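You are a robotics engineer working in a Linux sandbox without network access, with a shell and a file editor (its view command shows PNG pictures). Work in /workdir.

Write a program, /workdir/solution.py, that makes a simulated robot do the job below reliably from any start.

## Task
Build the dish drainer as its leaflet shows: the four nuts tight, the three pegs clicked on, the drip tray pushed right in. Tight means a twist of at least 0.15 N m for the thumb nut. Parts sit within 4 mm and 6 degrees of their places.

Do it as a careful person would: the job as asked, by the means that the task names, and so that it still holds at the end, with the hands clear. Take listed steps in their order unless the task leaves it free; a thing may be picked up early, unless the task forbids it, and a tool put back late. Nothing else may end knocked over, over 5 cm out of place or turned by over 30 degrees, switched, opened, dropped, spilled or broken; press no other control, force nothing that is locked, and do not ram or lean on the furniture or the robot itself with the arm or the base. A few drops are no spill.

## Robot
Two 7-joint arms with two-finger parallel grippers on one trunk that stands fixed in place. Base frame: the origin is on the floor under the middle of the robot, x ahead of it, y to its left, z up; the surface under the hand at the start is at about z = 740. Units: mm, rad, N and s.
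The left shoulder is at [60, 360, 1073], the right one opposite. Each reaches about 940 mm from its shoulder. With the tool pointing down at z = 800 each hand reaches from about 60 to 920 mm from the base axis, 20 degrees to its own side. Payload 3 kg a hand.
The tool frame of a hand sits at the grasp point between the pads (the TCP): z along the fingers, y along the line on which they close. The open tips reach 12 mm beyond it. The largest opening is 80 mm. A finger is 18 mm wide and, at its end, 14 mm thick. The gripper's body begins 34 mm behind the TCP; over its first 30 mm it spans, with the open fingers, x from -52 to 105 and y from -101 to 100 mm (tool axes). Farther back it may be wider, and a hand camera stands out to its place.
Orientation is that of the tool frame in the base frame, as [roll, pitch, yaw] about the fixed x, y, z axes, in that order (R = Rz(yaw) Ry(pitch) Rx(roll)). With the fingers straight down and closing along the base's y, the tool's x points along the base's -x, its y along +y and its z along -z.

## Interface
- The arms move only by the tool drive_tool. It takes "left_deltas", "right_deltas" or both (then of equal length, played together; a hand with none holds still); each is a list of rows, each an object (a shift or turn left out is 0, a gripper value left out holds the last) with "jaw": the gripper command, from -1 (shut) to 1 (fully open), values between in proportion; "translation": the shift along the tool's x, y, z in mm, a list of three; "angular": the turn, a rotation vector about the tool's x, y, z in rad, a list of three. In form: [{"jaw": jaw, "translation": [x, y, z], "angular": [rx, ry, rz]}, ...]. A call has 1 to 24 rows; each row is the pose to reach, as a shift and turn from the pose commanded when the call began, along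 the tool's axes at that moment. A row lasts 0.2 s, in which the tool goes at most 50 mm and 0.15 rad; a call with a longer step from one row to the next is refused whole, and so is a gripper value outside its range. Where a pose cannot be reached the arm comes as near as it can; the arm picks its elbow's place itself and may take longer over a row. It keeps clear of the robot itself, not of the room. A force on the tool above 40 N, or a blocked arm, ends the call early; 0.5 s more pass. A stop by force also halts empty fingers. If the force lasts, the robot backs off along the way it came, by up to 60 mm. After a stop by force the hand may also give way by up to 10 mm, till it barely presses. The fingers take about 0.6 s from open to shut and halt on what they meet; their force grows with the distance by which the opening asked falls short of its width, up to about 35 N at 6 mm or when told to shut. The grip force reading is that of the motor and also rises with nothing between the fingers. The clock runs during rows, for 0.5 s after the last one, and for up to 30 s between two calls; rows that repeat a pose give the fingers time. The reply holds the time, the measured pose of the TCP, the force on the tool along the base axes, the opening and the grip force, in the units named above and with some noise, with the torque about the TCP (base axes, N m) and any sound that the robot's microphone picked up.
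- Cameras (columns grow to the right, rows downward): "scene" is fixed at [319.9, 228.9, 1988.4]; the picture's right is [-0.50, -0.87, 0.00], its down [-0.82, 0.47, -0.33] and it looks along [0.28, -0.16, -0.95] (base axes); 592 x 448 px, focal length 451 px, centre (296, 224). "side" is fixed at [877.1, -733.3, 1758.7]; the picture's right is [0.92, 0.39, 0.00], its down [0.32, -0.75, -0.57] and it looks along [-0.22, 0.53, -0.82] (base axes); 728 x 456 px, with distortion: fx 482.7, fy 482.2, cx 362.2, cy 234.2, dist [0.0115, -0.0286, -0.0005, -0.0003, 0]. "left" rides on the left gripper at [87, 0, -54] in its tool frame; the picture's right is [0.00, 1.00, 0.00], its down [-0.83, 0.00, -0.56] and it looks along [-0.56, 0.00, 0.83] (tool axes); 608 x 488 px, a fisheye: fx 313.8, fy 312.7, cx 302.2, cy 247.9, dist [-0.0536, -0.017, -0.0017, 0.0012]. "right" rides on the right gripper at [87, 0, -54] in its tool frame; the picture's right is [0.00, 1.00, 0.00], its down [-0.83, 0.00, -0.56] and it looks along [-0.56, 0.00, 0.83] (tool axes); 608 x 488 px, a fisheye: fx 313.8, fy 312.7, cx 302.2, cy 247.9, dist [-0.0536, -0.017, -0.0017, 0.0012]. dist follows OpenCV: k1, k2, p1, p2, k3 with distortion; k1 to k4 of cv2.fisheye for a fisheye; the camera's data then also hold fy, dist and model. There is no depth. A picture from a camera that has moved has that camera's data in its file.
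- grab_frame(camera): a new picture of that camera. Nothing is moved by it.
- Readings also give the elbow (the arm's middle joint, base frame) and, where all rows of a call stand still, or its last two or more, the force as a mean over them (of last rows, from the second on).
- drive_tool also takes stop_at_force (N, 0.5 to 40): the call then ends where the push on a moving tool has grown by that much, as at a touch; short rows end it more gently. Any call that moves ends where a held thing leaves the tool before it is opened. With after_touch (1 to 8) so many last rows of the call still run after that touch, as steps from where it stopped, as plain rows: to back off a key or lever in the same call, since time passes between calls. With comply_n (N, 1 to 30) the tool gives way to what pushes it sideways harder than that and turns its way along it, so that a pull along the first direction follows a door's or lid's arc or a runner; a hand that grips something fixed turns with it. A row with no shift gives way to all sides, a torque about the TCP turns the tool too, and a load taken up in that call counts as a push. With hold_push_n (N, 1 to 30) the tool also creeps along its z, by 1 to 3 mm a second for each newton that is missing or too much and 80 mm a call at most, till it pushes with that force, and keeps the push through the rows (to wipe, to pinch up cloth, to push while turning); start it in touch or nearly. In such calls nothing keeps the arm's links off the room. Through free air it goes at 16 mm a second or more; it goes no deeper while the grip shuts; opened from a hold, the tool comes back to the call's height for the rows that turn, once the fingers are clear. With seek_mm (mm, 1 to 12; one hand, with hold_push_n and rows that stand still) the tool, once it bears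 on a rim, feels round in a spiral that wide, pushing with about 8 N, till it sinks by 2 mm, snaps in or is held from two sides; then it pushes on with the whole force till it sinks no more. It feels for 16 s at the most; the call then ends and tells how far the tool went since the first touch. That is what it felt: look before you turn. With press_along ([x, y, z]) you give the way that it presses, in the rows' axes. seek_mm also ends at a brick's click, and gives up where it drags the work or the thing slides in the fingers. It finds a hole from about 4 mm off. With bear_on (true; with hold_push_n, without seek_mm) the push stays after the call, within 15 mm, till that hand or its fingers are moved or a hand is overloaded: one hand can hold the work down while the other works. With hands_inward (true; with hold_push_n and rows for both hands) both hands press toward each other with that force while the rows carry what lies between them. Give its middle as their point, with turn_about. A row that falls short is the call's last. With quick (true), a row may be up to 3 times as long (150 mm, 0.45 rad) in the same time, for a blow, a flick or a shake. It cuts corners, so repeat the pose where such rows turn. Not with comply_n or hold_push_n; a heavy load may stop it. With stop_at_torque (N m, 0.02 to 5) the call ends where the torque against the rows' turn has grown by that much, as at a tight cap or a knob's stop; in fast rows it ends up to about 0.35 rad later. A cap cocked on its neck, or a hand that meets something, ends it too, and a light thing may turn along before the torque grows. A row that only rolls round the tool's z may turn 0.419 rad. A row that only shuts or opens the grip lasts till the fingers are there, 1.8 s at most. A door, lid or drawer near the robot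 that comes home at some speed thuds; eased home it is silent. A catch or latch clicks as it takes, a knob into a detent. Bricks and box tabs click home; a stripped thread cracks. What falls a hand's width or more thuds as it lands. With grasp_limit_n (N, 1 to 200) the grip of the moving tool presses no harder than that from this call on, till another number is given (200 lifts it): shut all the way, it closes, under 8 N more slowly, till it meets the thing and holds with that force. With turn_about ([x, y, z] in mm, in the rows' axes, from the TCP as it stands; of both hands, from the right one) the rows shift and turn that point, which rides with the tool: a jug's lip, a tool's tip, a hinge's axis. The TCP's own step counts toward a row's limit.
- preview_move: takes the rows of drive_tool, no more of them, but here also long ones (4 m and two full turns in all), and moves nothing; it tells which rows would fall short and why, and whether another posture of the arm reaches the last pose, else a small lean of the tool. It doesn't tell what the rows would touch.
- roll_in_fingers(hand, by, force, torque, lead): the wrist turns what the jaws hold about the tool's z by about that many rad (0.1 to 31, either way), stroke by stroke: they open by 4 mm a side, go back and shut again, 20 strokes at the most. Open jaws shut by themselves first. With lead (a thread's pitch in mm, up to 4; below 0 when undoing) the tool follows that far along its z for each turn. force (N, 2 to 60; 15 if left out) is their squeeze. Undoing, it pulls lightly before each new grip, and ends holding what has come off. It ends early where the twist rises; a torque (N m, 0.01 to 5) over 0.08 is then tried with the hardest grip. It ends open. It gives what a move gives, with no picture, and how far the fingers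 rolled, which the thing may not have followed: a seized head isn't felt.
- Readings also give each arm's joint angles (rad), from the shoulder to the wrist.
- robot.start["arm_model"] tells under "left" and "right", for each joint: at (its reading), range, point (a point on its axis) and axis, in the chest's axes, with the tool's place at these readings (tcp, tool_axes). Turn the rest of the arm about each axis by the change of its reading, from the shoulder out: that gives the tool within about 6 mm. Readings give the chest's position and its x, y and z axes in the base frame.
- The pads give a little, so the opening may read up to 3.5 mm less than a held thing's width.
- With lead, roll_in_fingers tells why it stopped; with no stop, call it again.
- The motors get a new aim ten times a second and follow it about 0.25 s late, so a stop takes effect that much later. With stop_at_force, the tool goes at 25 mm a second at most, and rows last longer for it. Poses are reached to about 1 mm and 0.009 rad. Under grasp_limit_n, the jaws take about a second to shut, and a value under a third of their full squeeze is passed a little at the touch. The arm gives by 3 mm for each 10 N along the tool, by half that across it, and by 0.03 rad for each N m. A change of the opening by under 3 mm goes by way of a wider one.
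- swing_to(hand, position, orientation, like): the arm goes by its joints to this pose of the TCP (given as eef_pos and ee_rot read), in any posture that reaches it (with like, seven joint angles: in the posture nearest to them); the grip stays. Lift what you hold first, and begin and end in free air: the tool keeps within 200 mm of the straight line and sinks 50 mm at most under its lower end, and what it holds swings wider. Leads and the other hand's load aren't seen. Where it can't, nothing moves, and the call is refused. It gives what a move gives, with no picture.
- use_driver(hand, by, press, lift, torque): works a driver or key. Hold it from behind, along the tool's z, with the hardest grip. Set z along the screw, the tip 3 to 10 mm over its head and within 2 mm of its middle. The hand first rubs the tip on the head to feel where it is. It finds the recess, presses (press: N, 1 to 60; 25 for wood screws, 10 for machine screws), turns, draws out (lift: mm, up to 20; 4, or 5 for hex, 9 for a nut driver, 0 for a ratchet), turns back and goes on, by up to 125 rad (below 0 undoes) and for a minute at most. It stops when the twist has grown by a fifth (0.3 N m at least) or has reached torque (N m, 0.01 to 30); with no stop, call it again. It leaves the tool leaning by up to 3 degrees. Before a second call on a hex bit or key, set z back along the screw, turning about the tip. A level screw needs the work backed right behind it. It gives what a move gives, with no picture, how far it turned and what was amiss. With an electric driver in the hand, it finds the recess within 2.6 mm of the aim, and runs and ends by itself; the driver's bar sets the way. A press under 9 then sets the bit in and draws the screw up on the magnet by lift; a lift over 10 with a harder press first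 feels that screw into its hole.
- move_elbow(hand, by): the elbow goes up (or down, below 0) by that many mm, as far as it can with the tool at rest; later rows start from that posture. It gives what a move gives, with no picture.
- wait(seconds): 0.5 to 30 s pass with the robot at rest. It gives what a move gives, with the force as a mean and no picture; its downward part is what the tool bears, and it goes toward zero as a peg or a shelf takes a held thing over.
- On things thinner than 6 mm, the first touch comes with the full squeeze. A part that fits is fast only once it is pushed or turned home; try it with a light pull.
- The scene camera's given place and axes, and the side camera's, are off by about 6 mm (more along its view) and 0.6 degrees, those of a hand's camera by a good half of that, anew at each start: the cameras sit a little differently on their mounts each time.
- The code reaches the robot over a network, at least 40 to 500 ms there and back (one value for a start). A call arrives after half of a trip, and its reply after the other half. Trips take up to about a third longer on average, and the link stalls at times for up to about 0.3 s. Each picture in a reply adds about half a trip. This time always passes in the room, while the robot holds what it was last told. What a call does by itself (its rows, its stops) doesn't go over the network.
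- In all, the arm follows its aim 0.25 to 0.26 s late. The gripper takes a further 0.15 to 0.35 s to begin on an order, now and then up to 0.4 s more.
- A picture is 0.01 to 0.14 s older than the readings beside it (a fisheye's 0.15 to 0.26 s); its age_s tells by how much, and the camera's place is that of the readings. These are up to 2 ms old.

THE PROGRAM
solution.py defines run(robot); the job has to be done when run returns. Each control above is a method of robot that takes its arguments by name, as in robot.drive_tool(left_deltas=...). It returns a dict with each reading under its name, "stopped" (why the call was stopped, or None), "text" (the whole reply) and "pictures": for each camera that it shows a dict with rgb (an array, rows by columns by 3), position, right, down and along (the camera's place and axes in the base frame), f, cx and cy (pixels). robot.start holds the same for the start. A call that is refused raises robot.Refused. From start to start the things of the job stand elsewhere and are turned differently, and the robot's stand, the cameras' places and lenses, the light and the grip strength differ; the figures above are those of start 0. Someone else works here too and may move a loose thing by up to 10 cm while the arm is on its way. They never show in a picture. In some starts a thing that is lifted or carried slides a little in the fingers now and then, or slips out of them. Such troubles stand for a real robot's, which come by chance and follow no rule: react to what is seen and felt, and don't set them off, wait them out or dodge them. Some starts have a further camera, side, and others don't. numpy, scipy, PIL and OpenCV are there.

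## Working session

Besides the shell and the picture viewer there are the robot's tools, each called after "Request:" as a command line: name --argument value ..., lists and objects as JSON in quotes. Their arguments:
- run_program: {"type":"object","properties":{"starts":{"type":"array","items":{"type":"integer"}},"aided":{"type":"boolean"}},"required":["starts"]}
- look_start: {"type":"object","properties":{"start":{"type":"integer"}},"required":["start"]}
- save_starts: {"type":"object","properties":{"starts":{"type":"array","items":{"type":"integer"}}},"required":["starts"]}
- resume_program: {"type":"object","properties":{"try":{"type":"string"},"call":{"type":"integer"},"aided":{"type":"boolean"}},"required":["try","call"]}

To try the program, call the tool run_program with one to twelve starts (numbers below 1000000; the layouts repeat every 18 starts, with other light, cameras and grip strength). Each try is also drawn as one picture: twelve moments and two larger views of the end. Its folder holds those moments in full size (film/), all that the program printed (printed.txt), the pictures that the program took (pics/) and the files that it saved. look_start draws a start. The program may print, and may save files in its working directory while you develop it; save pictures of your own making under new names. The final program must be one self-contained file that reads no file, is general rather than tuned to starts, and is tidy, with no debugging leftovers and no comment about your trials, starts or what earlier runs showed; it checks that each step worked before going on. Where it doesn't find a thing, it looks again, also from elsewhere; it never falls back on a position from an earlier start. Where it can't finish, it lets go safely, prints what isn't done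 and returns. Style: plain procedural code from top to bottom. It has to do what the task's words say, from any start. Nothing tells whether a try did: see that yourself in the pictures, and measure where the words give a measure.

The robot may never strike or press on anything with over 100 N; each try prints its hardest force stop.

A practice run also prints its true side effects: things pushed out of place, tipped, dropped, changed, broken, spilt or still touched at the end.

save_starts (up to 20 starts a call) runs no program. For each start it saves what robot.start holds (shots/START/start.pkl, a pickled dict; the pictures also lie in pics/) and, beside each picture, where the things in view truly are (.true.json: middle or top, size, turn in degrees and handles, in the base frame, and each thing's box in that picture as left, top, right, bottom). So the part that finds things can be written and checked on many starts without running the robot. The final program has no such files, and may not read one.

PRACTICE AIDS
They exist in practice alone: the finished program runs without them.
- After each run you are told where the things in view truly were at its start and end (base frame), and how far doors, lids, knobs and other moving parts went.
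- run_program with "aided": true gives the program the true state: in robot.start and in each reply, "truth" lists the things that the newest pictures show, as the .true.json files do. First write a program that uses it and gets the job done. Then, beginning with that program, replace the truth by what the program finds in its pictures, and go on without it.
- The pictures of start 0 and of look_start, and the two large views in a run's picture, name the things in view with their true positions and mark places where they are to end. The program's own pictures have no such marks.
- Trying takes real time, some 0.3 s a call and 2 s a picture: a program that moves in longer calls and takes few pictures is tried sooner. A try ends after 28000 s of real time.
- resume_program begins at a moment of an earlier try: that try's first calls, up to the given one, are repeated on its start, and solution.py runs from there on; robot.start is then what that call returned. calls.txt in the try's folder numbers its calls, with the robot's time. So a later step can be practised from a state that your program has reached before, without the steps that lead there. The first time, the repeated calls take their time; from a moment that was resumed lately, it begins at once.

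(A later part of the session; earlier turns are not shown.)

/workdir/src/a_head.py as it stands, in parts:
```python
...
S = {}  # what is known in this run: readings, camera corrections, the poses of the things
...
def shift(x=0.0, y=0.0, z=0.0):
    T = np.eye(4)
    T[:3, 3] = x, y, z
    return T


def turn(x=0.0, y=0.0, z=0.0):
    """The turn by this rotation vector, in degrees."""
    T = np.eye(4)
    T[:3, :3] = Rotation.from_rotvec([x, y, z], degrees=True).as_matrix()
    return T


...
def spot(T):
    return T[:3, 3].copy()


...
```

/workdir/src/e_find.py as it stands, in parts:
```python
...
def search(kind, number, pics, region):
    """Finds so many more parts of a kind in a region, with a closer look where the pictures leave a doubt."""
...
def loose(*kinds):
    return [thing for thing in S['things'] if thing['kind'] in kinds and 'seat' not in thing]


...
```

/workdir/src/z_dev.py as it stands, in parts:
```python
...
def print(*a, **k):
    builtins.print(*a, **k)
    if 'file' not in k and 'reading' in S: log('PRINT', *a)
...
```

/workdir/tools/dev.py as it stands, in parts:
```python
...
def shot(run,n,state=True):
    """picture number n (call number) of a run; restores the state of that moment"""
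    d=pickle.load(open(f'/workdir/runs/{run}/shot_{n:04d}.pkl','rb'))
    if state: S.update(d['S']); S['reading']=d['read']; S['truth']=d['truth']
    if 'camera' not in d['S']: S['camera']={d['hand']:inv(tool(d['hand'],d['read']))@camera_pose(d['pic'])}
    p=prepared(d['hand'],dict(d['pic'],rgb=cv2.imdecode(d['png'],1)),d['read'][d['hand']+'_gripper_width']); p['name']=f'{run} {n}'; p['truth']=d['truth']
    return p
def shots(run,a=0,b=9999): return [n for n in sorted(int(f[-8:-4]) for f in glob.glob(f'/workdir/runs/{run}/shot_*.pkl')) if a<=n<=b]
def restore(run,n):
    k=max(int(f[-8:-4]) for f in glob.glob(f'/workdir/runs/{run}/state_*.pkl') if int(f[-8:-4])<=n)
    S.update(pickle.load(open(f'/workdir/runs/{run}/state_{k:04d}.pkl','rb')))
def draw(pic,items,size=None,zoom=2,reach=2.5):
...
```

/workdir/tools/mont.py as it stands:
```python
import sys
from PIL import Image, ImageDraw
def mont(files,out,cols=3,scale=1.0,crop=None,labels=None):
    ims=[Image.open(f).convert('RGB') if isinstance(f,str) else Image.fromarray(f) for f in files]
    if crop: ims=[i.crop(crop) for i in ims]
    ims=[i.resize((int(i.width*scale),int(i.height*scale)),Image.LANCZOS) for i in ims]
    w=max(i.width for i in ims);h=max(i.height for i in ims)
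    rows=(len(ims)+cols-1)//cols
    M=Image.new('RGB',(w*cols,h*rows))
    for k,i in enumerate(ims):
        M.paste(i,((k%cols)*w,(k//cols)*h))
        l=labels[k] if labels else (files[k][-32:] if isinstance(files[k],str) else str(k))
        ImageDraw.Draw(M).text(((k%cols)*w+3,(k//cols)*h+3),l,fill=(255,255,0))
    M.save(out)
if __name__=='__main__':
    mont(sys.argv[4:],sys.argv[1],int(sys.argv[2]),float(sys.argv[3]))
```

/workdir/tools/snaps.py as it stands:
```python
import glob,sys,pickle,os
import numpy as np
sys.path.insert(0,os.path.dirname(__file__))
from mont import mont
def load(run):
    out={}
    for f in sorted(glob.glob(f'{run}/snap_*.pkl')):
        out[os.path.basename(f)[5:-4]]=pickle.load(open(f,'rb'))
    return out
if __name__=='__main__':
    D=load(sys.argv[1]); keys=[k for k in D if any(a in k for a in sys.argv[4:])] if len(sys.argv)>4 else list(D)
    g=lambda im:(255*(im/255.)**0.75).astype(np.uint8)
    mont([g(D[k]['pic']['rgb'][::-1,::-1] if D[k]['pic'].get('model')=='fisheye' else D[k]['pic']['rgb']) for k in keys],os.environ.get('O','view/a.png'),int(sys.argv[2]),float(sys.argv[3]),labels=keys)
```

```bash
cd /workdir; cat > /tmp/a.py <<'F'
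import sys,re; sys.path.insert(0,'/workdir/tools')
from dev import *
run='029_start51'
restore(run,349); ns=shots(run,350,365); print(ns)
pics=[shot(run,n) for n in ns]
th=min(loose('post') if S['load'] is None else [S['load']],key=lambda t:np.linalg.norm(spot(t['pose'])-[819,-335,748]))
T=shift(818.7,-334.2,748.2)
ims=[draw(p,[('post',T@turn(z=y))],420,2) for y in (-9.8,0) for p in pics[:3]]
cv2.imwrite('view/a.png',np.vstack([np.hstack(ims[:3]+[draw(pics[3],[],None,1)[:420,:600]]),np.hstack(ims[3:]+[draw(pics[3],[],None,1)[-420:,:600]])])[...,::-1])
print(S['mount'])
F
OMP_NUM_THREADS=1 python3 /tmp/a.py
```

```text
[352, 354, 357, 365]
{'right': array([-3.1 ,  0.02,  5.46,  0.  ,  0.01,  0.  ]), 'left': array([-1.34, -6.89, -6.36,  0.  , -0.01,  0.  ])}
```

View /workdir/view/a.png

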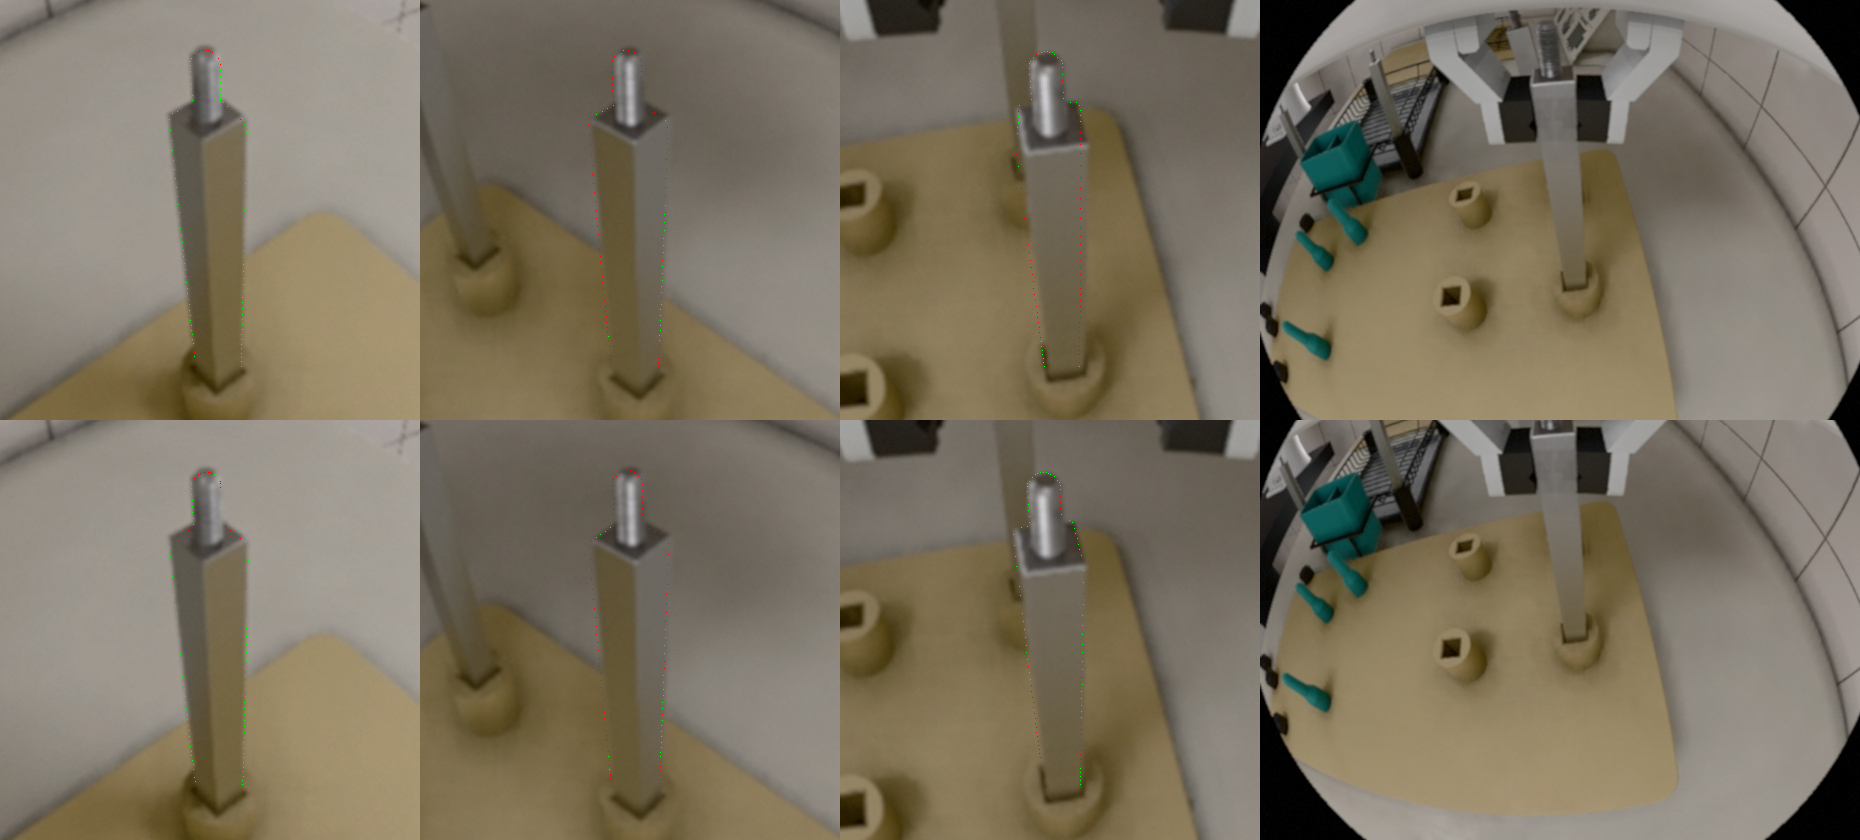

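```bash
cd /workdir; grep -A45 "on seat basket" runs/029_start41/dev.log | cut -c1-250; echo; grep -B3 -A22 "TEST the nut" runs/029_start40/dev.log | cut -c1-250
```

```text
 937.3 #415  on seat basket [-0.  -0.   0.1] y0.0 t[0. 0.] ERR [ 0.1 -0.7  0.2] y0 tilt 0
 937.3 #415  == fit_nut
 977.1 #434  located nut [ 291.7 -390.8  746.6] y165.4 t[-29.5   0.4] 0.66 ERR [ 0.1 -0.8  0.8] y7 tilt 27
1020.8 #449  located nut [ 304.5 -345.3  748.7] y0.0 t[0. 0.] 0.77 ERR [ 0.5 -0.3  1.1] y2 tilt 0
1055.7 #459  closed right nut cost 3.7 pitch 32 w 24.9 path 3
1058.8 #461  regard [-0.3  0.  -0.4] r[ 0.  -0.1  0. ] 0.98 ERR [0.3 0.3 0.8] y2 tilt 1
1067.5 #464  regard [-0.   0.1 -0.1] r[-0. -0.  0.] 0.35 ERR [0.2 0.1 1.2] y2 tilt 1
1067.5 #464  drainer NOT SEEN 1
1067.5 #464  LOCATE DRAINER
1079.2 #470  drainer [-0.  -0.1  0. ] y0.0 t[0. 0.] 2
1084.1 #472  regard [-0.   0.1 -0.1] r[-0. -0. -0.] 0.29 ERR [0.4 0.6 1.1] y2 tilt 0
1084.1 #472  drainer NOT SEEN 1
1093.7 #477  lowered [-0.7  0.4  9. ] y0.2 t[-0.1 -0.3] [-0.4  0.6 -0.1] True
1127.8 #486  drainer [-1.  -0.8  0. ] y-0.3 t[0. 0.] 2
1127.8 #486  on seat nut [ 0.  -1.4  4.5] y139.0 t[-0.2 -0.1] ERR [-0.3 -0.4 -0.3] y6 tilt 0
1147.3 #495  closed right nut cost 1.2 pitch 0 w 24.8 path 0
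1216.6 #511  roll stopped 37.9 [ 481.4 -181.6  939.9] [2.6 1.9 0. ] [-0.01, 0.04, 0.0]
1235.2 #524  tight True turned 38.5 twist 0.30 [ 481.4 -182.   939.8] [-1.5  0.  -0.8]
1240.2 #526  == fit_nut
1269.3 #539  located nut [ 285.  -390.5  761.6] y-6.9 t[23.9 -0.2] 0.59 ERR [ 1.8 -0.5 -1. ] y0 tilt 27
1297.4 #548  located nut [ 375.7 -468.7  748.7] y0.0 t[0. 0.] 0.94 ERR [ 0.7 -0.7  1.1] y2 tilt 0
1316.0 #555  closed right nut cost 2.7 pitch 0 w 25.0 path 0
1319.0 #557  regard [-0.1  0.1 -0.2] r[-0. -0. -0.] 1.00 ERR [-0.   0.   0.5] y2 tilt 0
1319.0 #557  PRINT Setback: there is no free way for the right hand.
1319.0 #557  RECOVER
1340.6 #561    lowered [-0.4  0.   0.1] y0.0 t[-0.2 -0.3] [-0.9  0.5 -0.3] True
1380.2 #579  located nut [ 291.6 -390.9  746.6] y162.1 t[-28.7   0.7] 0.66 ERR [ 1.1 -0.7  0.9] y4 tilt 27
1409.2 #589  closed right nut cost 4.6 pitch 65 w 24.9 path 1
1412.3 #591  regard [-2.   0.1  1.4] r[-0.1 -0.4 -0.1] 0.94 ERR [ 1.3 -0.3 -1.7] y5 tilt 27
1425.9 #596  regard [-0.  -0.  -0.1] r[ 0. -0. -0.] 0.76 ERR [ 0.2 -1.2 -1.9] y3 tilt 2
1425.9 #596  drainer NOT SEEN 1
1425.9 #596  LOCATE DRAINER
1437.3 #601  drainer [-0.1  1.4 -0. ] y-0.7 t[0. 0.] 2
1445.9 #604  regard [-0.  0. -0.] r[ 0.  0. -0.] 0.67 ERR [ 0.4 -0.6 -1.2] y3 tilt 2
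1445.9 #604  drainer NOT SEEN 1
1452.8 #607  lowered [-0.1  0.2  8.2] y0.1 t[0.2 0. ] [1.2 0.6 0.4] True
1469.3 #615  drainer [-0.4  0.1  0. ] y0.5 t[0. 0.] 2
1469.3 #615  on seat nut NOT SEEN ERR [ 1.  11.   2.4] y-0 tilt 58
1480.3 #620  closed right nut cost 0.6 pitch 0 w 28.3 path 0
1489.5 #622  ! drive_tool stopped in row 16 (right hand): the held thing left the tool; the commanded pose is now the measured one ['heard: thud'] [ 652.2 -183.3  949.2] [0.04 0.19 0.37]
1489.5 #622  roll stopped 0.6 [ 652.2 -183.3  949.2] [0.04 0.19 0.37] [-0.01, -0.01, 0.01]
1502.3 #625  ! drive_tool stopped in row 3 (right hand): the held thing left the tool; the commanded pose is now the measured one [] [ 651.9 -184.3  949.2] [-0.22  0.17  1.38]
1656.4 #654  PRINT Setback: the nut does not get tight.
1656.4 #654  RECOVER
1837.8 #690  PRINT Setback: the nut does not get tight.
1837.8 #690  RECOVER

1188.5 #515  closed right nut cost 3.9 pitch 65 w 24.9 path 0
1191.4 #517  regard [-0.1 -0.1 -0.1] r[ 0.1 -0.  -0. ] 0.98 ERR [-0.1 -0.5 -0.3] y-2 tilt 35
1203.3 #520  TEST DROP nut [574.4 -22.7 894.2] y-90.3 t[0. 0.] [574.  -23.  910.5] y-90.2 t[-0.   0.2]
1208.8 #523  PRINT Setback: TEST the nut slipped.
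1208.8 #523  RECOVER
1210.9 #524  FIND AGAIN nut
1236.3 #536  found nut ['[574.2 -23.5 893.6] y0.0 t[0. 0.]']
1269.7 #549  located nut [574.  -23.4 894.2] y0.0 t[0. 0.] 0.61 ERR [ 0.  -0.4  0.6] y3 tilt 0
1288.1 #553  closed right nut cost 2.7 pitch 0 w 24.9 path 2
1291.0 #555  regard [-0.1 -0.2 -0.1] r[ 0. -0. -0.] 0.43 ERR [-0.  -0.2 -0.3] y3 tilt 0
1296.0 #558  regard [ 0. -0.  0.] r[ 0. -0. -0.] 0.43 ERR [ 0.6  0.2 -0.2] y3 tilt 0
1296.0 #558  drainer [-2.   0.6  0. ] y-0.0 t[0. 0.] 1
1305.7 #564  lowered [-0.5 -0.2  5.9] y0.3 t[-0.1 -0. ] [ 0.4 -0.4 -0.1] True
1371.4 #580  roll stopped 37.9 [ 483.7 -151.8  940.8] [ 0.1  0.1 -0.1] [0.08, -0.05, 0.08]
1384.5 #591  tight True turned 38.4 twist 0.25 [ 483.8 -151.9  940.7] [ 1.3 -0.2  0.6]
1388.4 #593  == fit_nut
1396.3 #597  PRINT Setback: there is no free way for the right hand.
1396.3 #597  RECOVER
1434.3 #605  located nut [ 373.8 -540.5  739.9] y0.0 t[0. 0.] 1.00 ERR [-0.2 -1.5  0.3] y-4 tilt 0
1434.3 #605  PRINT Setback: there is no free way for the right hand.
1434.3 #605  RECOVER
1473.4 #615  located nut [ 373.7 -540.8  739.9] y0.0 t[0. 0.] 1.00 ERR [-0.3 -1.8  0.3] y-4 tilt 0
1490.4 #623  closed right nut cost 4.6 pitch 0 w 24.9 path 0
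1493.3 #625  regard [ 0.3 -0.2  0.4] r[0. 0. 0.] 1.00 ERR [-0.1 -1.4 -0.3] y-4 tilt 0
1506.9 #630  regard [ 0.1 -0.   0.1] r[-0.  0. -0.] 0.54 ERR [-1.6  0.8 -1.3] y-5 tilt 0
1506.9 #630  drainer NOT SEEN 1
```

```bash
cd /workdir; grep -A22 "== fit_tray" runs/029_start39/dev.log | head -24| cut -c1-1100; echo; grep -B14 -A12 "not right in" runs/029_start44/dev.log | cut -c1-250; grep -B3 -A8 "no longer" runs/027_start23/dev.log | head -30 | cut -c1-250
```

```text
 212.8 #77  == fit_tray
 234.4 #88  located tray [470.7 377.9 748.6] y-85.1 t[-0.4  0.3] 0.81 ERR [ 0.7 -0.4  0.5] y-0 tilt 0
 247.0 #93  closed left tray cost 0.3 pitch 0 w 2.6 path 0
 249.8 #95  regard [-0.3  0.4 -0.1] r[-0.2  0.1  0.3] 0.82 ERR [-0.8  0.6  2. ] y-0 tilt 1
 252.8 #96  TEXT "time_s: 252.8\nleft_eef_pos: [448.8, 437.6, 903.0]\nleft_ee_rot: [3.14, 0.003, -3.046]\nleft_wrist_force: [0.6, -0.7, 0.4]\nleft_moment: [0.06, -0.01, 0.0]\nleft_gripper_width: 0.0\nleft_finger_force: 28.8\nleft_joint angles: [-0.017, -0.134, -0.19, 2.735, -0.049, 0.534, -0.068]\nleft_elbow: [98.4, 374.6, 1400.8]\nright_eef_pos: [431.1, -422.1, 1329.3]\nright_ee_rot: [-3.142, 0.0, 3.136]\nright_wrist_force: [0.3, -0.8, -0.3]\nright_moment: [0.1, 0.01, -0.02]\nright_gripper_width: 79.7\nright_finger_force: 0.0\nright_joint angles: [0.246, -0.52, -0.272, 1.89, -0.136, 1.752, -0.01]\nright_elbow: [-20.1, -403.1, 1386.1]\nleft joints allow a turn about the tool's z of: [3.665, -2.094]\nchest position: [-0.1, -1.0, 1073.0]\nchest axes: [[1.0, -0.0001, -0.0002], [0.0001, 1.0, 0.0008], [0.0002, -0.0008, 1.0]]\nstopped in row 9 (left hand): the held thing left the tool; the commanded pose is no
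 252.8 #96  PRINT Setback: the tray slipped out of the fingers.
 252.8 #96  RECOVER
 254.7 #97  FIND AGAIN tray
 277.4 #107  found tray ['[470.4 379.  749.1] y-84.9 t[-0.3  0.2]']
 287.8 #112  located tray [470.6 379.1 748.6] y-84.9 t[-0.4  0.1] 0.88 ERR [ 0.6 -0.3  0.5] y0 tilt 0
 300.1 #118  closed left tray cost 0.3 pitch 0 w 2.7 path 0
 302.9 #120  regard [-0.3  0.4 -0.2] r[-0.1  0.1  0.3] 0.85 ERR [-0.4  0.4  3. ] y-0 tilt 1
 315.4 #124  lowered [-0.1  0.1 -0.2] y0.0 t[-0.2 -0.1] [-0.2  0.9  1.3] True
 327.3 #131  located tray [399.2 -47.9 738.9] y-80.6 t[-0.3 -0.1] 0.82 ERR [ 1.4  0.5 -1.2] y-1 tilt 0
 327.3 #131  drainer [0.5 1.3 0. ] y0.0 t[0. 0.] 2
 349.4 #141  closed right tray cost 0.2 pitch 0 w 2.5 path 0
 401.0 #164  pushed True left [ 0.  -0.6  0. ] y0.0 t[0. 0.]
 411.4 #170  drainer [-0.2 -0.2 -0. ] y-0.0 t[0. 0.] 2
 411.4 #170  on seat tray [0.1 0.8 0. ] y0.3 t[0. 0.] ERR [1.1 0.2 0.8] y1 tilt 0
 411.4 #170  == mount cup
 435.3 #181  located cup [ 669.  -464.5  749.2] y-2.7 t[0.4 0.3] 0.91 ERR [ 0.4 -0.2  1.2] y0 tilt 0
 449.3 #185  closed right cup cost 2.5 pitch 0 w 56.4 path 0
 453.4 #187  regard [ 0.1 -1.1  0.8] r[ 0.7 -0.3  0.4] 0.83 ERR [ 0.2 -0.8 -0.2] y-0 tilt 0
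--

 166.3 #62  regard [ 1.3 -1.4  0.5] r[-6.2  0.3 -0. ] 0.95 ERR [ 1.  -0.6  0.8] y-0 tilt 6
 194.5 #72  located frame [567.8 -14.6 740.3] y-90.1 t[-0.1 -0.1] 0.99 ERR [-0.3 -1.2  0.3] y-0 tilt 0
 194.5 #72  == fit_tray
 213.0 #79  located tray [494.4 438.5 748.9] y-96.9 t[0.3 0.1] 0.97 ERR [-0.4 -0.5  0.9] y0 tilt 0
 229.6 #88  closed left tray cost 0.6 pitch 0 w 2.6 path 0
 232.4 #90  regard [-0.3 -0.4 -0.7] r[ 1.9 -0.1  0.1] 1.00 ERR [ 0.2 -1.   1.7] y-0 tilt 2
 247.7 #96  lowered [0.3 0.7 1.1] y0.1 t[0.1 0. ] [-0.3  0.1 -0.6] True
 260.3 #103  located tray [368.4 -14.4 740.1] y-89.8 t[ 0.5 -0.3] 0.91 ERR [-0.5 -0.5  0.2] y0 tilt 0
 260.3 #103  drainer [0.4 0.7 0. ] y-0.1 t[0. 0.] 2
 286.8 #115  closed right tray cost 0.3 pitch 0 w 2.6 path 0
 323.8 #131  pushed None left [   0.  -127.6    0. ] y-0.0 t[0. 0.]
 333.8 #136  drainer [ 1.4  3.8 -0. ] y1.5 t[0. 0.] 2
 333.8 #136  on seat tray NOT SEEN ERR [17.7 -4.9  0.8] y7 tilt 0
 347.3 #141  pushed None left [   0.  -127.6    0. ] y-0.0 t[0. 0.]
 347.3 #141  PRINT Setback: the tray is not right in.
 347.3 #141  RECOVER
 350.9 #143  FIND AGAIN tray
 371.7 #154  found tray ['[427.  -16.8 739.6] y-95.4 t[-0.2 -0.3]']
 381.2 #159  located tray [426.9 -17.4 739.2] y-95.8 t[-1.5  0.2] 0.89 ERR [-0.3 -0.7 -1.2] y0 tilt 0
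 396.2 #166  closed left tray cost 0.8 pitch 0 w 2.9 path 0
 399.0 #168  regard [ 0.1 -0.1 -8.7] r[2.4 6.9 0.2] 0.83 ERR [ 0.1 -0.7  9.1] y-1 tilt 12
 413.2 #176  lowered [-1.2  1.1  8.2] y0.1 t[-0.2  0.2] [ 0.1 -0.1  1.4] True
 426.4 #184  located tray [375.1 -19.4 740. ] y-88.2 t[ 0.4 -0.3] 0.88 ERR [ 0.2 -1.   0.1] y-0 tilt 0
 426.4 #184  drainer [ 0.3 -0.6 -0. ] y-0.1 t[0. 0.] 2
 451.2 #196  closed right tray cost 0.2 pitch 0 w 2.4 path 0
 498.2 #214  pushed True left [0.  0.8 0. ] y0.0 t[0. 0.]
 509.7 #220  drainer [0.1 0.2 0. ] y-0.0 t[0. 0.] 2
 465.2 #163  on seat cup [-1.4  0.4 -0.1] y0.1 t[0. 0.] ERR [ 0.3  0.8 -0.7] y0 tilt 0
 465.2 #163  == mount post
 476.1 #167  located post [ 625.3 -398.8  747.9] y-1.5 t[-0.2  0.1] 0.90 ERR [-0.1  0.4  0.4] y-1 tilt 0
 481.8 #169  PRINT Setback: the post is no longer where it was seen.
 481.8 #169  RECOVER
 493.4 #174  located post [ 625.2 -398.9  747.9] y-1.8 t[-0.2  0.1] 0.94 ERR [-0.1  0.3  0.4] y-1 tilt 0
 512.0 #182  closed right post cost 1.1 pitch 0 w 11.7 path 3
 516.1 #184  regard [ 0.1  0.4 -0.1] r[ 0.1  0.5 -0. ] 0.88 ERR [-0.   0.4 -0.1] y0 tilt 0
 520.7 #186  regard [-0.2  0.1 -0.1] r[ 0.1 -0.6 -0. ] 0.95 ERR [-0.1  0.9 -0.5] y0 tilt 1
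 520.7 #186  drainer [ 0.1  0.6 -0. ] y-0.1 t[0. 0.] 1
 535.0 #192  lowered [-0.   0.2  0.2] y0.1 t[-0.1  0.2] [-0.6  0.3 -0.2] True
 547.6 #198  drainer [ 0.3 -0.3  0. ] y0.0 t[0. 0.] 2
--
 802.9 #298  on seat basket [-0.  -0.   0.1] y0.0 t[0. 0.] ERR [-0.7  0.2 -0.7] y0 tilt 0
 802.9 #298  == fit_nut
 823.5 #304  located nut [ 291.8 -390.   742.7] y155.8 t[-31.9   1.1] 0.67 ERR [-0.2  0.2 -3.3] y-2 tilt 27
 855.1 #310  PRINT Setback: the nut is no longer where it was seen.
 855.1 #310  RECOVER
 885.0 #318  located nut [ 291.7 -390.   742.5] y-177.3 t[-31.8   0.9] 0.73 ERR [-0.2  0.1 -3.5] y-5 tilt 27
 918.6 #324  ! drive_tool  ['left hand out of reach, approached as far as the arm can: row 11 (row 11: the arm would meet the other arm; short by 20.0 mm and 0.052 rad)'] [ 287.9 -366.   978.7] [ 0.3 -0.4  0.2]
 919.9 #325  ! move_elbow  ['left hand out of reach, approached as far as the arm can: row 1'] [ 288.5 -365.7  979.1] [ 0.5  0.2 -0.3]
 919.9 #325  PRINT Setback: the left hand did not get to its place.
 919.9 #325  RECOVER
 932.5 #328  ! move_elbow  ['left hand out of reach, approached as far as the arm can: row 1'] [ 408.3  236.5 1053.9] [-0.1 -0.6  0. ]
 935.4 #329  ! drive_tool stopped in row 7 (left hand): the arm was blocked; the commanded pose is now the measured one ['the left forearm leant on something, up to 27 N'] [ 411.5  373.6 1066.4] [-0.1  0.5  0.4]
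```

```bash
cd /workdir; python3 - <<'F'
import re,glob
rows=[]
for d in sorted(glob.glob('runs/02[789]_*')):
    L=open(d+'/dev.log').read().split('\n'); C=open(d+'/calls.log').read().split('\n')
    pitch=None
    for i,l in enumerate(L):
        m=re.search(r'closed \w+ (\w+) cost \S+ pitch (\d+)',l)
        if m: kind,pitch=m.group(1),m.group(2); nd=0
        if 'drainer NOT SEEN' in l: nd=1
        m=re.search(r'#(\d+)\s+lowered \[([^]]*)\]',l)
        if m and kind=='nut' and not re.search(r'#\d+\s{4,}lowered',l):
            n=int(m.group(1)); z=float(m.group(2).split()[2])
            c0=[c for c in C if f' #{n} ' in c][0]; c1=[c for c in C if f' #{n+1} ' in c]
            seek=''
            if c1 and 'seek_mm' in c1[0]:
                P=lambda c:[float(x) for x in re.search(r'\[([^]]*)\] F ',c).group(1).split()]
                seek='seek '+str([round(b-a,1) for a,b in zip(P(c0),P(c1[0]))])
            rows.append((z,pitch,nd,seek,d[5:]))
for r in sorted(rows): 
    if r[0]>6.3 or r[0]<4.5 or r[1]!='0': print(r)
print(len(rows), [r[0] for r in sorted(rows) if r[1]=='0'])
F
grep -h "seek_mm" runs/02[789]_*/calls.log | wc -l;  grep "#60[4-9] \|#61[0-9] \|#62[0-5] " runs/029_start41/calls.log | cut -c1-280
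```

```text
(5.3, '65', 1, '', '027_start22')
(5.4, '12', 0, '', '028_start27')
(5.5, '22', 0, '', '029_start43')
(5.6, '52', 1, '', '028_start27')
(5.7, '12', 0, '', '027_start27')
(5.7, '22', 0, '', '027_start27')
(5.7, '32', 1, '', '028_start32')
(5.7, '65', 1, '', '028_start23')
(5.9, '12', 0, '', '028_start31')
(5.9, '32', 1, '', '029_start48')
(6.0, '32', 1, '', '028_start23')
(6.1, '22', 0, '', '029_start38')
(6.1, '32', 1, '', '028_start31')
(6.2, '22', 0, '', '027_start25')
(6.3, '22', 0, '', '029_start36')
(6.4, '0', 0, '', '027_start20')
(6.4, '0', 0, '', '028_start35')
(6.5, '0', 0, '', '028_start21')
(6.5, '0', 0, '', '029_start36')
(6.5, '0', 0, '', '029_start38')
(6.5, '0', 0, '', '029_start48')
(6.6, '0', 0, '', '028_start35')
(6.6, '0', 0, '', '029_start36')
(6.6, '0', 0, '', '029_start39')
(6.6, '22', 0, '', '027_start20')
(6.8, '0', 0, '', '029_start36')
(7.0, '0', 0, '', '028_start21')
(7.6, '0', 0, '', '029_start44')
(8.0, '0', 0, '', '027_start27')
(8.2, '65', 1, '', '029_start41')
(8.7, '0', 0, 'seek [-0.6, 3.6, -3.2]', '028_start33')
(9.0, '0', 0, 'seek [-2.5, -4.2, -4.4]', '027_start18')
(9.0, '32', 1, 'seek [-3.2, 4.5, -3.0]', '029_start41')
(9.2, '22', 0, 'seek [-1.2, 1.5, -0.9]', '027_start18')
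(9.2, '32', 1, 'seek [2.2, -2.6, -3.7]', '028_start32')
(9.3, '0', 0, 'seek [-1.7, 0.6, -3.2]', '028_start29')
(9.3, '0', 0, 'seek [-2.8, 1.8, -3.5]', '028_start31')
(9.4, '0', 0, 'seek [0.1, -2.9, -3.4]', '028_start34')
(9.4, '0', 0, 'seek [0.2, -0.5, -4.1]', '029_start37')
(9.5, '0', 0, 'seek [-2.4, 3.3, -4.2]', '029_start48')
(9.5, '12', 0, 'seek [3.6, 1.8, -3.9]', '029_start43')
(9.6, '0', 0, 'seek [-3.2, -1.2, -3.8]', '027_start18')
(9.8, '0', 0, 'seek [-1.8, 0.9, -3.6]', '029_start39')
(9.8, '0', 0, 'seek [-3.5, -0.6, -2.5]', '028_start21')
(9.9, '0', 0, 'seek [-1.6, -1.6, -3.8]', '028_start29')
(9.9, '0', 0, 'seek [-2.8, -0.7, -3.5]', '028_start32')
(10.0, '0', 0, 'seek [-4.1, -0.8, -3.6]', '028_start35')
(10.2, '0', 0, 'seek [2.2, -5.2, -4.8]', '029_start48')
(10.2, '32', 1, 'seek [-1.8, -3.7, -4.1]', '029_start46')
(10.3, '0', 0, 'seek [-3.0, -2.5, -4.1]', '027_start25')
(10.3, '32', 1, 'seek [1.1, 4.2, -4.9]', '029_start43')
(10.7, '0', 0, 'seek [2.2, 0.0, -4.9]', '027_start20')
(10.8, '90', 0, 'seek [3.8, 4.4, -6.0]', '029_start46')
(10.9, '0', 0, 'seek [-2.8, -1.2, -5.1]', '027_start22')
(11.0, '0', 0, 'seek [2.8, 2.6, -6.1]', '029_start38')
(11.0, '0', 0, 'seek [3.1, 2.0, -5.7]', '029_start40')
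(11.0, '12', 0, 'seek [-1.6, 2.9, -5.2]', '028_start33')
(11.2, '0', 0, 'seek [-2.1, -2.2, -5.3]', '029_start24')
(11.2, '0', 0, 'seek [1.9, -3.6, -5.1]', '028_start34')
(11.2, '12', 0, 'seek [2.2, 2.4, -5.0]', '028_start34')
(11.7, '0', 0, 'seek [-1.1, 0.5, -5.4]', '029_start39')
(12.1, '0', 0, 'seek [0.3, -1.2, -4.7]', '029_start46')
102 [5.1, 5.2, 5.2, 5.3, 5.3, 5.4, 5.4, 5.4, 5.4, 5.5, 5.5, 5.6, 5.6, 5.6, 5.7, 5.7, 5.7, 5.8, 5.8, 5.8, 5.8, 5.8, 5.8, 5.9, 5.9, 5.9, 5.9, 5.9, 5.9, 5.9, 6.0, 6.1, 6.1, 6.1, 6.1, 6.2, 6.2, 6.2, 6.3, 6.3, 6.4, 6.4, 6.5, 6.5, 6.5, 6.5, 6.6, 6.6, 6.6, 6.8, 7.0, 7.6, 8.0, 8.7, 9.0, 9.3, 9.3, 9.4, 9.4, 9.5, 9.6, 9.8, 9.8, 9.9, 9.9, 10.0, 10.2, 10.3, 10.7, 10.9, 11.0, 11.0, 11.2, 11.2, 11.7, 12.1]
65
1449.1 #605 drive move<lower<sink<mount<fit_nut drive_tool r 7 [-14.5  -0.    6.7] {'stop_at_force': 5}  [ 647.2 -178.8  958.5] F [ 0.  -0.3 -0.7] M [-0.03, -0.02, -0.02] w 24.9 q [ 0.14  0.39  0.44  2.08 -1.55  1.23 -0.77] e [ 245. -297. 1336.]
1450.6 #606 drive move<settle<lower<sink<mount<fit_nut drive_tool r 3 [-0.2  0.2 -0.7] {}  [ 646.2 -178.5  958.7] F [ 0.11  0.25 -0.15] M [-0.01, 0.0, -0.04] w 24.9 q [ 0.14  0.39  0.44  2.08 -1.55  1.23 -0.77] e [ 244. -302. 1336.]
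1452.8 #607 drive move<lower<sink<mount<fit_nut drive_tool r 12 [-17.3   0.    7.9] {'stop_at_force': 4} STOP stopped in row 6 (right hand): the force on the tool changed by as much as was asked; the  [ 646.2 -178.5  951.9] F [1.2 0.6 0.4] M [-0.02, 0.01, 0.04] w 24.9 q [ 0.14  0
1454.7 #608 drive grip<release<mount<fit_nut drive_tool r 3 [ 0. -0. -0.] {}  [ 646.2 -178.5  951.9] F [0.05 0.2  0.35] M [0.02, -0.03, 0.04] w 39.8 q [ 0.14  0.4   0.43  2.08 -1.56  1.23 -0.76] e [ 248. -297. 1334.]
1457.0 #609 drive move<release<mount<fit_nut drive_tool r 7 [  0.  -0. -50.] {}  [ 614.  -146.2  971.4] F [ 0.2  0.5 -0.6] M [-0.01, -0.02, 0.0] w 39.8 q [ 0.19  0.34  0.48  2.11 -1.48  1.29 -0.77] e [ 224. -290. 1346.]
1460.8 #610 drive travel<views<seen_on_seat<fit_nut drive_tool r 9 [55.7 85.9  5.1] {}  [ 571.9 -225.6 1021.3] F [-0.4 -0.7 -0.1] M [0.01, 0.01, 0.03] w 79.9 q [-0.02  0.09  0.44  2.11 -0.61  1.18 -0.8 ] e [ 162. -325. 1379.]
1463.3 #611 drive travel<views<seen_on_seat<fit_nut drive_tool r 8 [ -2.6 -69.5 -34.7] {}  [ 637.6 -206.8 1055.9] F [ 0.5 -0.1 -0.7] M [-0.02, 0.05, 0.01] w 79.9 q [-0.11  0.18  0.39  1.9  -0.08  1.09 -0.74] e [ 193. -344. 1370.]
1466.8 #613 drive travel<views<seen_on_seat<fit_nut drive_tool r 9 [-17.6  14.3   0. ] {}  [ 634.  -183.9 1055.7] F [0.4 0.5 0.5] M [-0.01, -0.04, -0.02] w 79.9 q [-0.01  0.18  0.32  1.89 -0.06  1.08  0.3 ] e [ 192. -337. 1372.]
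1469.3 #614 drive travel<views<seen_on_seat<fit_nut drive_tool r 8 [ 2.5 16.9  0. ] {}  [ 631.6 -167.4 1055. ] F [ 0.2 -0.1  0.5] M [0.04, 0.0, 0.03] w 79.9 q [ 0.07  0.18  0.27  1.88 -0.06  1.09  1.06] e [ 194. -332. 1368.]
1472.9 #616 drive travel<close_on<fit_nut drive_tool r 6 [-26.3   1.8  56.6] {}  [ 651.8 -184.2  999.5] F [0.5 0.  0. ] M [0.02, 0.0, 0.0] w 41.9 q [ 0.06  0.29  0.24  1.89 -0.08  0.98  1.13] e [ 225. -330. 1355.]
1476.9 #618 drive move<close_on<fit_nut drive_tool r 9 [ 0.  0. 50.] {'stop_at_force': 8}  [ 653.3 -182.   949.2] F [ 0.1 -0.4  0.7] M [0.0, 0.0, -0.01] w 41.9 q [ 0.08  0.36  0.23  1.92 -0.1   0.88  1.14] e [ 243. -326. 1342.]
1478.5 #619 drive move<settle<close_on<fit_nut drive_tool r 3 [-0.4 -0.6 -0.2] {}  [ 652.7 -182.8  949.1] F [-0.13 -0.11 -0.01] M [-0.01, -0.03, -0.01] w 41.9 q [ 0.08  0.36  0.23  1.92 -0.1   0.87  1.14] e [ 243. -326. 1342.]
1480.3 #620 drive grip<close_on<fit_nut drive_tool r 3 [0. 0. 0.] {'grasp_limit_n': 200}  [ 652.2 -184.2  949. ] F [-1.2  -2.1   0.18] M [-0.02, 0.02, 0.0] w 28.3 q [ 0.08  0.36  0.23  1.92 -0.1   0.88  1.14] e [ 243. -326. 1342.]
1481.6 #621 roll fit_nut<<module><_run_code drive_tool r 2 [0.  0.  0.9] {'stop_at_torque': 0.1}  [ 650.8 -183.5  948. ] F [-7.3 -2.   2.9] M [-0.04, 0.05, 0.04] w 28.3 q [ 0.12  0.35  0.18  1.93 -0.07  0.87  1.76] e [ 243. -324. 1343.]
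1489.5 #622 roll fit_nut<<module><_run_code drive_tool r 16 [0. 0. 0.] {'grasp_limit_n': 12} STOP stopped in row 16 (right hand): the held thing left the tool; the commanded pose is now th [ 652.2 -183.3  949.2] F [0.04 0.19 0.37] M [-0.01, -0.01, 0.01] w 0.0 q [-0.58  0.57  0.97
1492.8 #623 roll fit_nut<<module><_run_code drive_tool r 12 [0.  0.  0.8] {'stop_at_torque': 0.1}  [ 651.9 -183.1  949.2] F [0.4 0.1 0.3] M [-0.01, 0.01, 0.01] w 0.0 q [ 0.09  0.35  0.21  1.94 -0.09  0.86  1.48] e [ 244. -326. 1342.]
1500.6 #624 roll fit_nut<<module><_run_code drive_tool r 15 [0. 0. 0.] {'grasp_limit_n': 12}  [ 653.  -182.5  947.5] F [0.02 0.09 0.  ] M [0.02, 0.01, 0.02] w 4.6 q [-0.58  0.57  0.97  1.9  -0.57  0.97 -3.05] e [ 269. -419. 1315.]
1502.3 #625 drive move<settle<fit_nut drive_tool r 3 [-1.6  1.  -0. ] {} STOP stopped in row 3 (right hand): the held thing left the tool; the commanded pose is now the [ 651.9 -184.3  949.2] F [-0.22  0.17  1.38] M [-0.03, 0.04, -0.03] w 0.2 q [-0.59  0.56  0.98  1.91 -0.56  0.9
```

```bash
cd /workdir; ls; ls src tools; wc -l src/*; cat mk.sh; ./mk.sh /tmp/m0.py; ls runs | tail -30
```

```text
mk.sh
pics
runs
shots
solution.py
src
src_v0
src_v1
src_v2
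start0
tools
view
src:
0_base0.py
a_head.py
b_shapes.py
c_arm.py
c_see.py
d_move.py
e_find.py
f_handle.py
fit.py
g_steps.py
z_dev.py

tools:
_t.py
_t2.py
ba.py
dev.py
drysum.py
fake.py
fine.pkl
geo.py
hook_drop.py
layouts.pkl
mont.py
mounts.pkl
nuts.py
offsurvey.py
res.sh
shape.py
slips.py
snaps.py
sub.py
why.py
   56 src/0_base0.py
  111 src/a_head.py
   95 src/b_shapes.py
  129 src/c_arm.py
  216 src/c_see.py
  216 src/d_move.py
  358 src/e_find.py
  236 src/f_handle.py
   77 src/fit.py
  393 src/g_steps.py
   90 src/z_dev.py
 1977 total
#!/bin/bash
cat src/[a-y]_*.py src/z_dev.py ${1:-/tmp/m.py} > solution.py; python3 -c "import solution"
027_start22
027_start23
027_start25
027_start27
027_start34
027_start46
028_start21
028_start23
028_start24
028_start26
028_start27
028_start29
028_start31
028_start32
028_start33
028_start34
028_start35
028_start46
029_start24
029_start36
029_start37
029_start38
029_start39
029_start40
029_start41
029_start43
029_start44
029_start46
029_start48
029_start51
```

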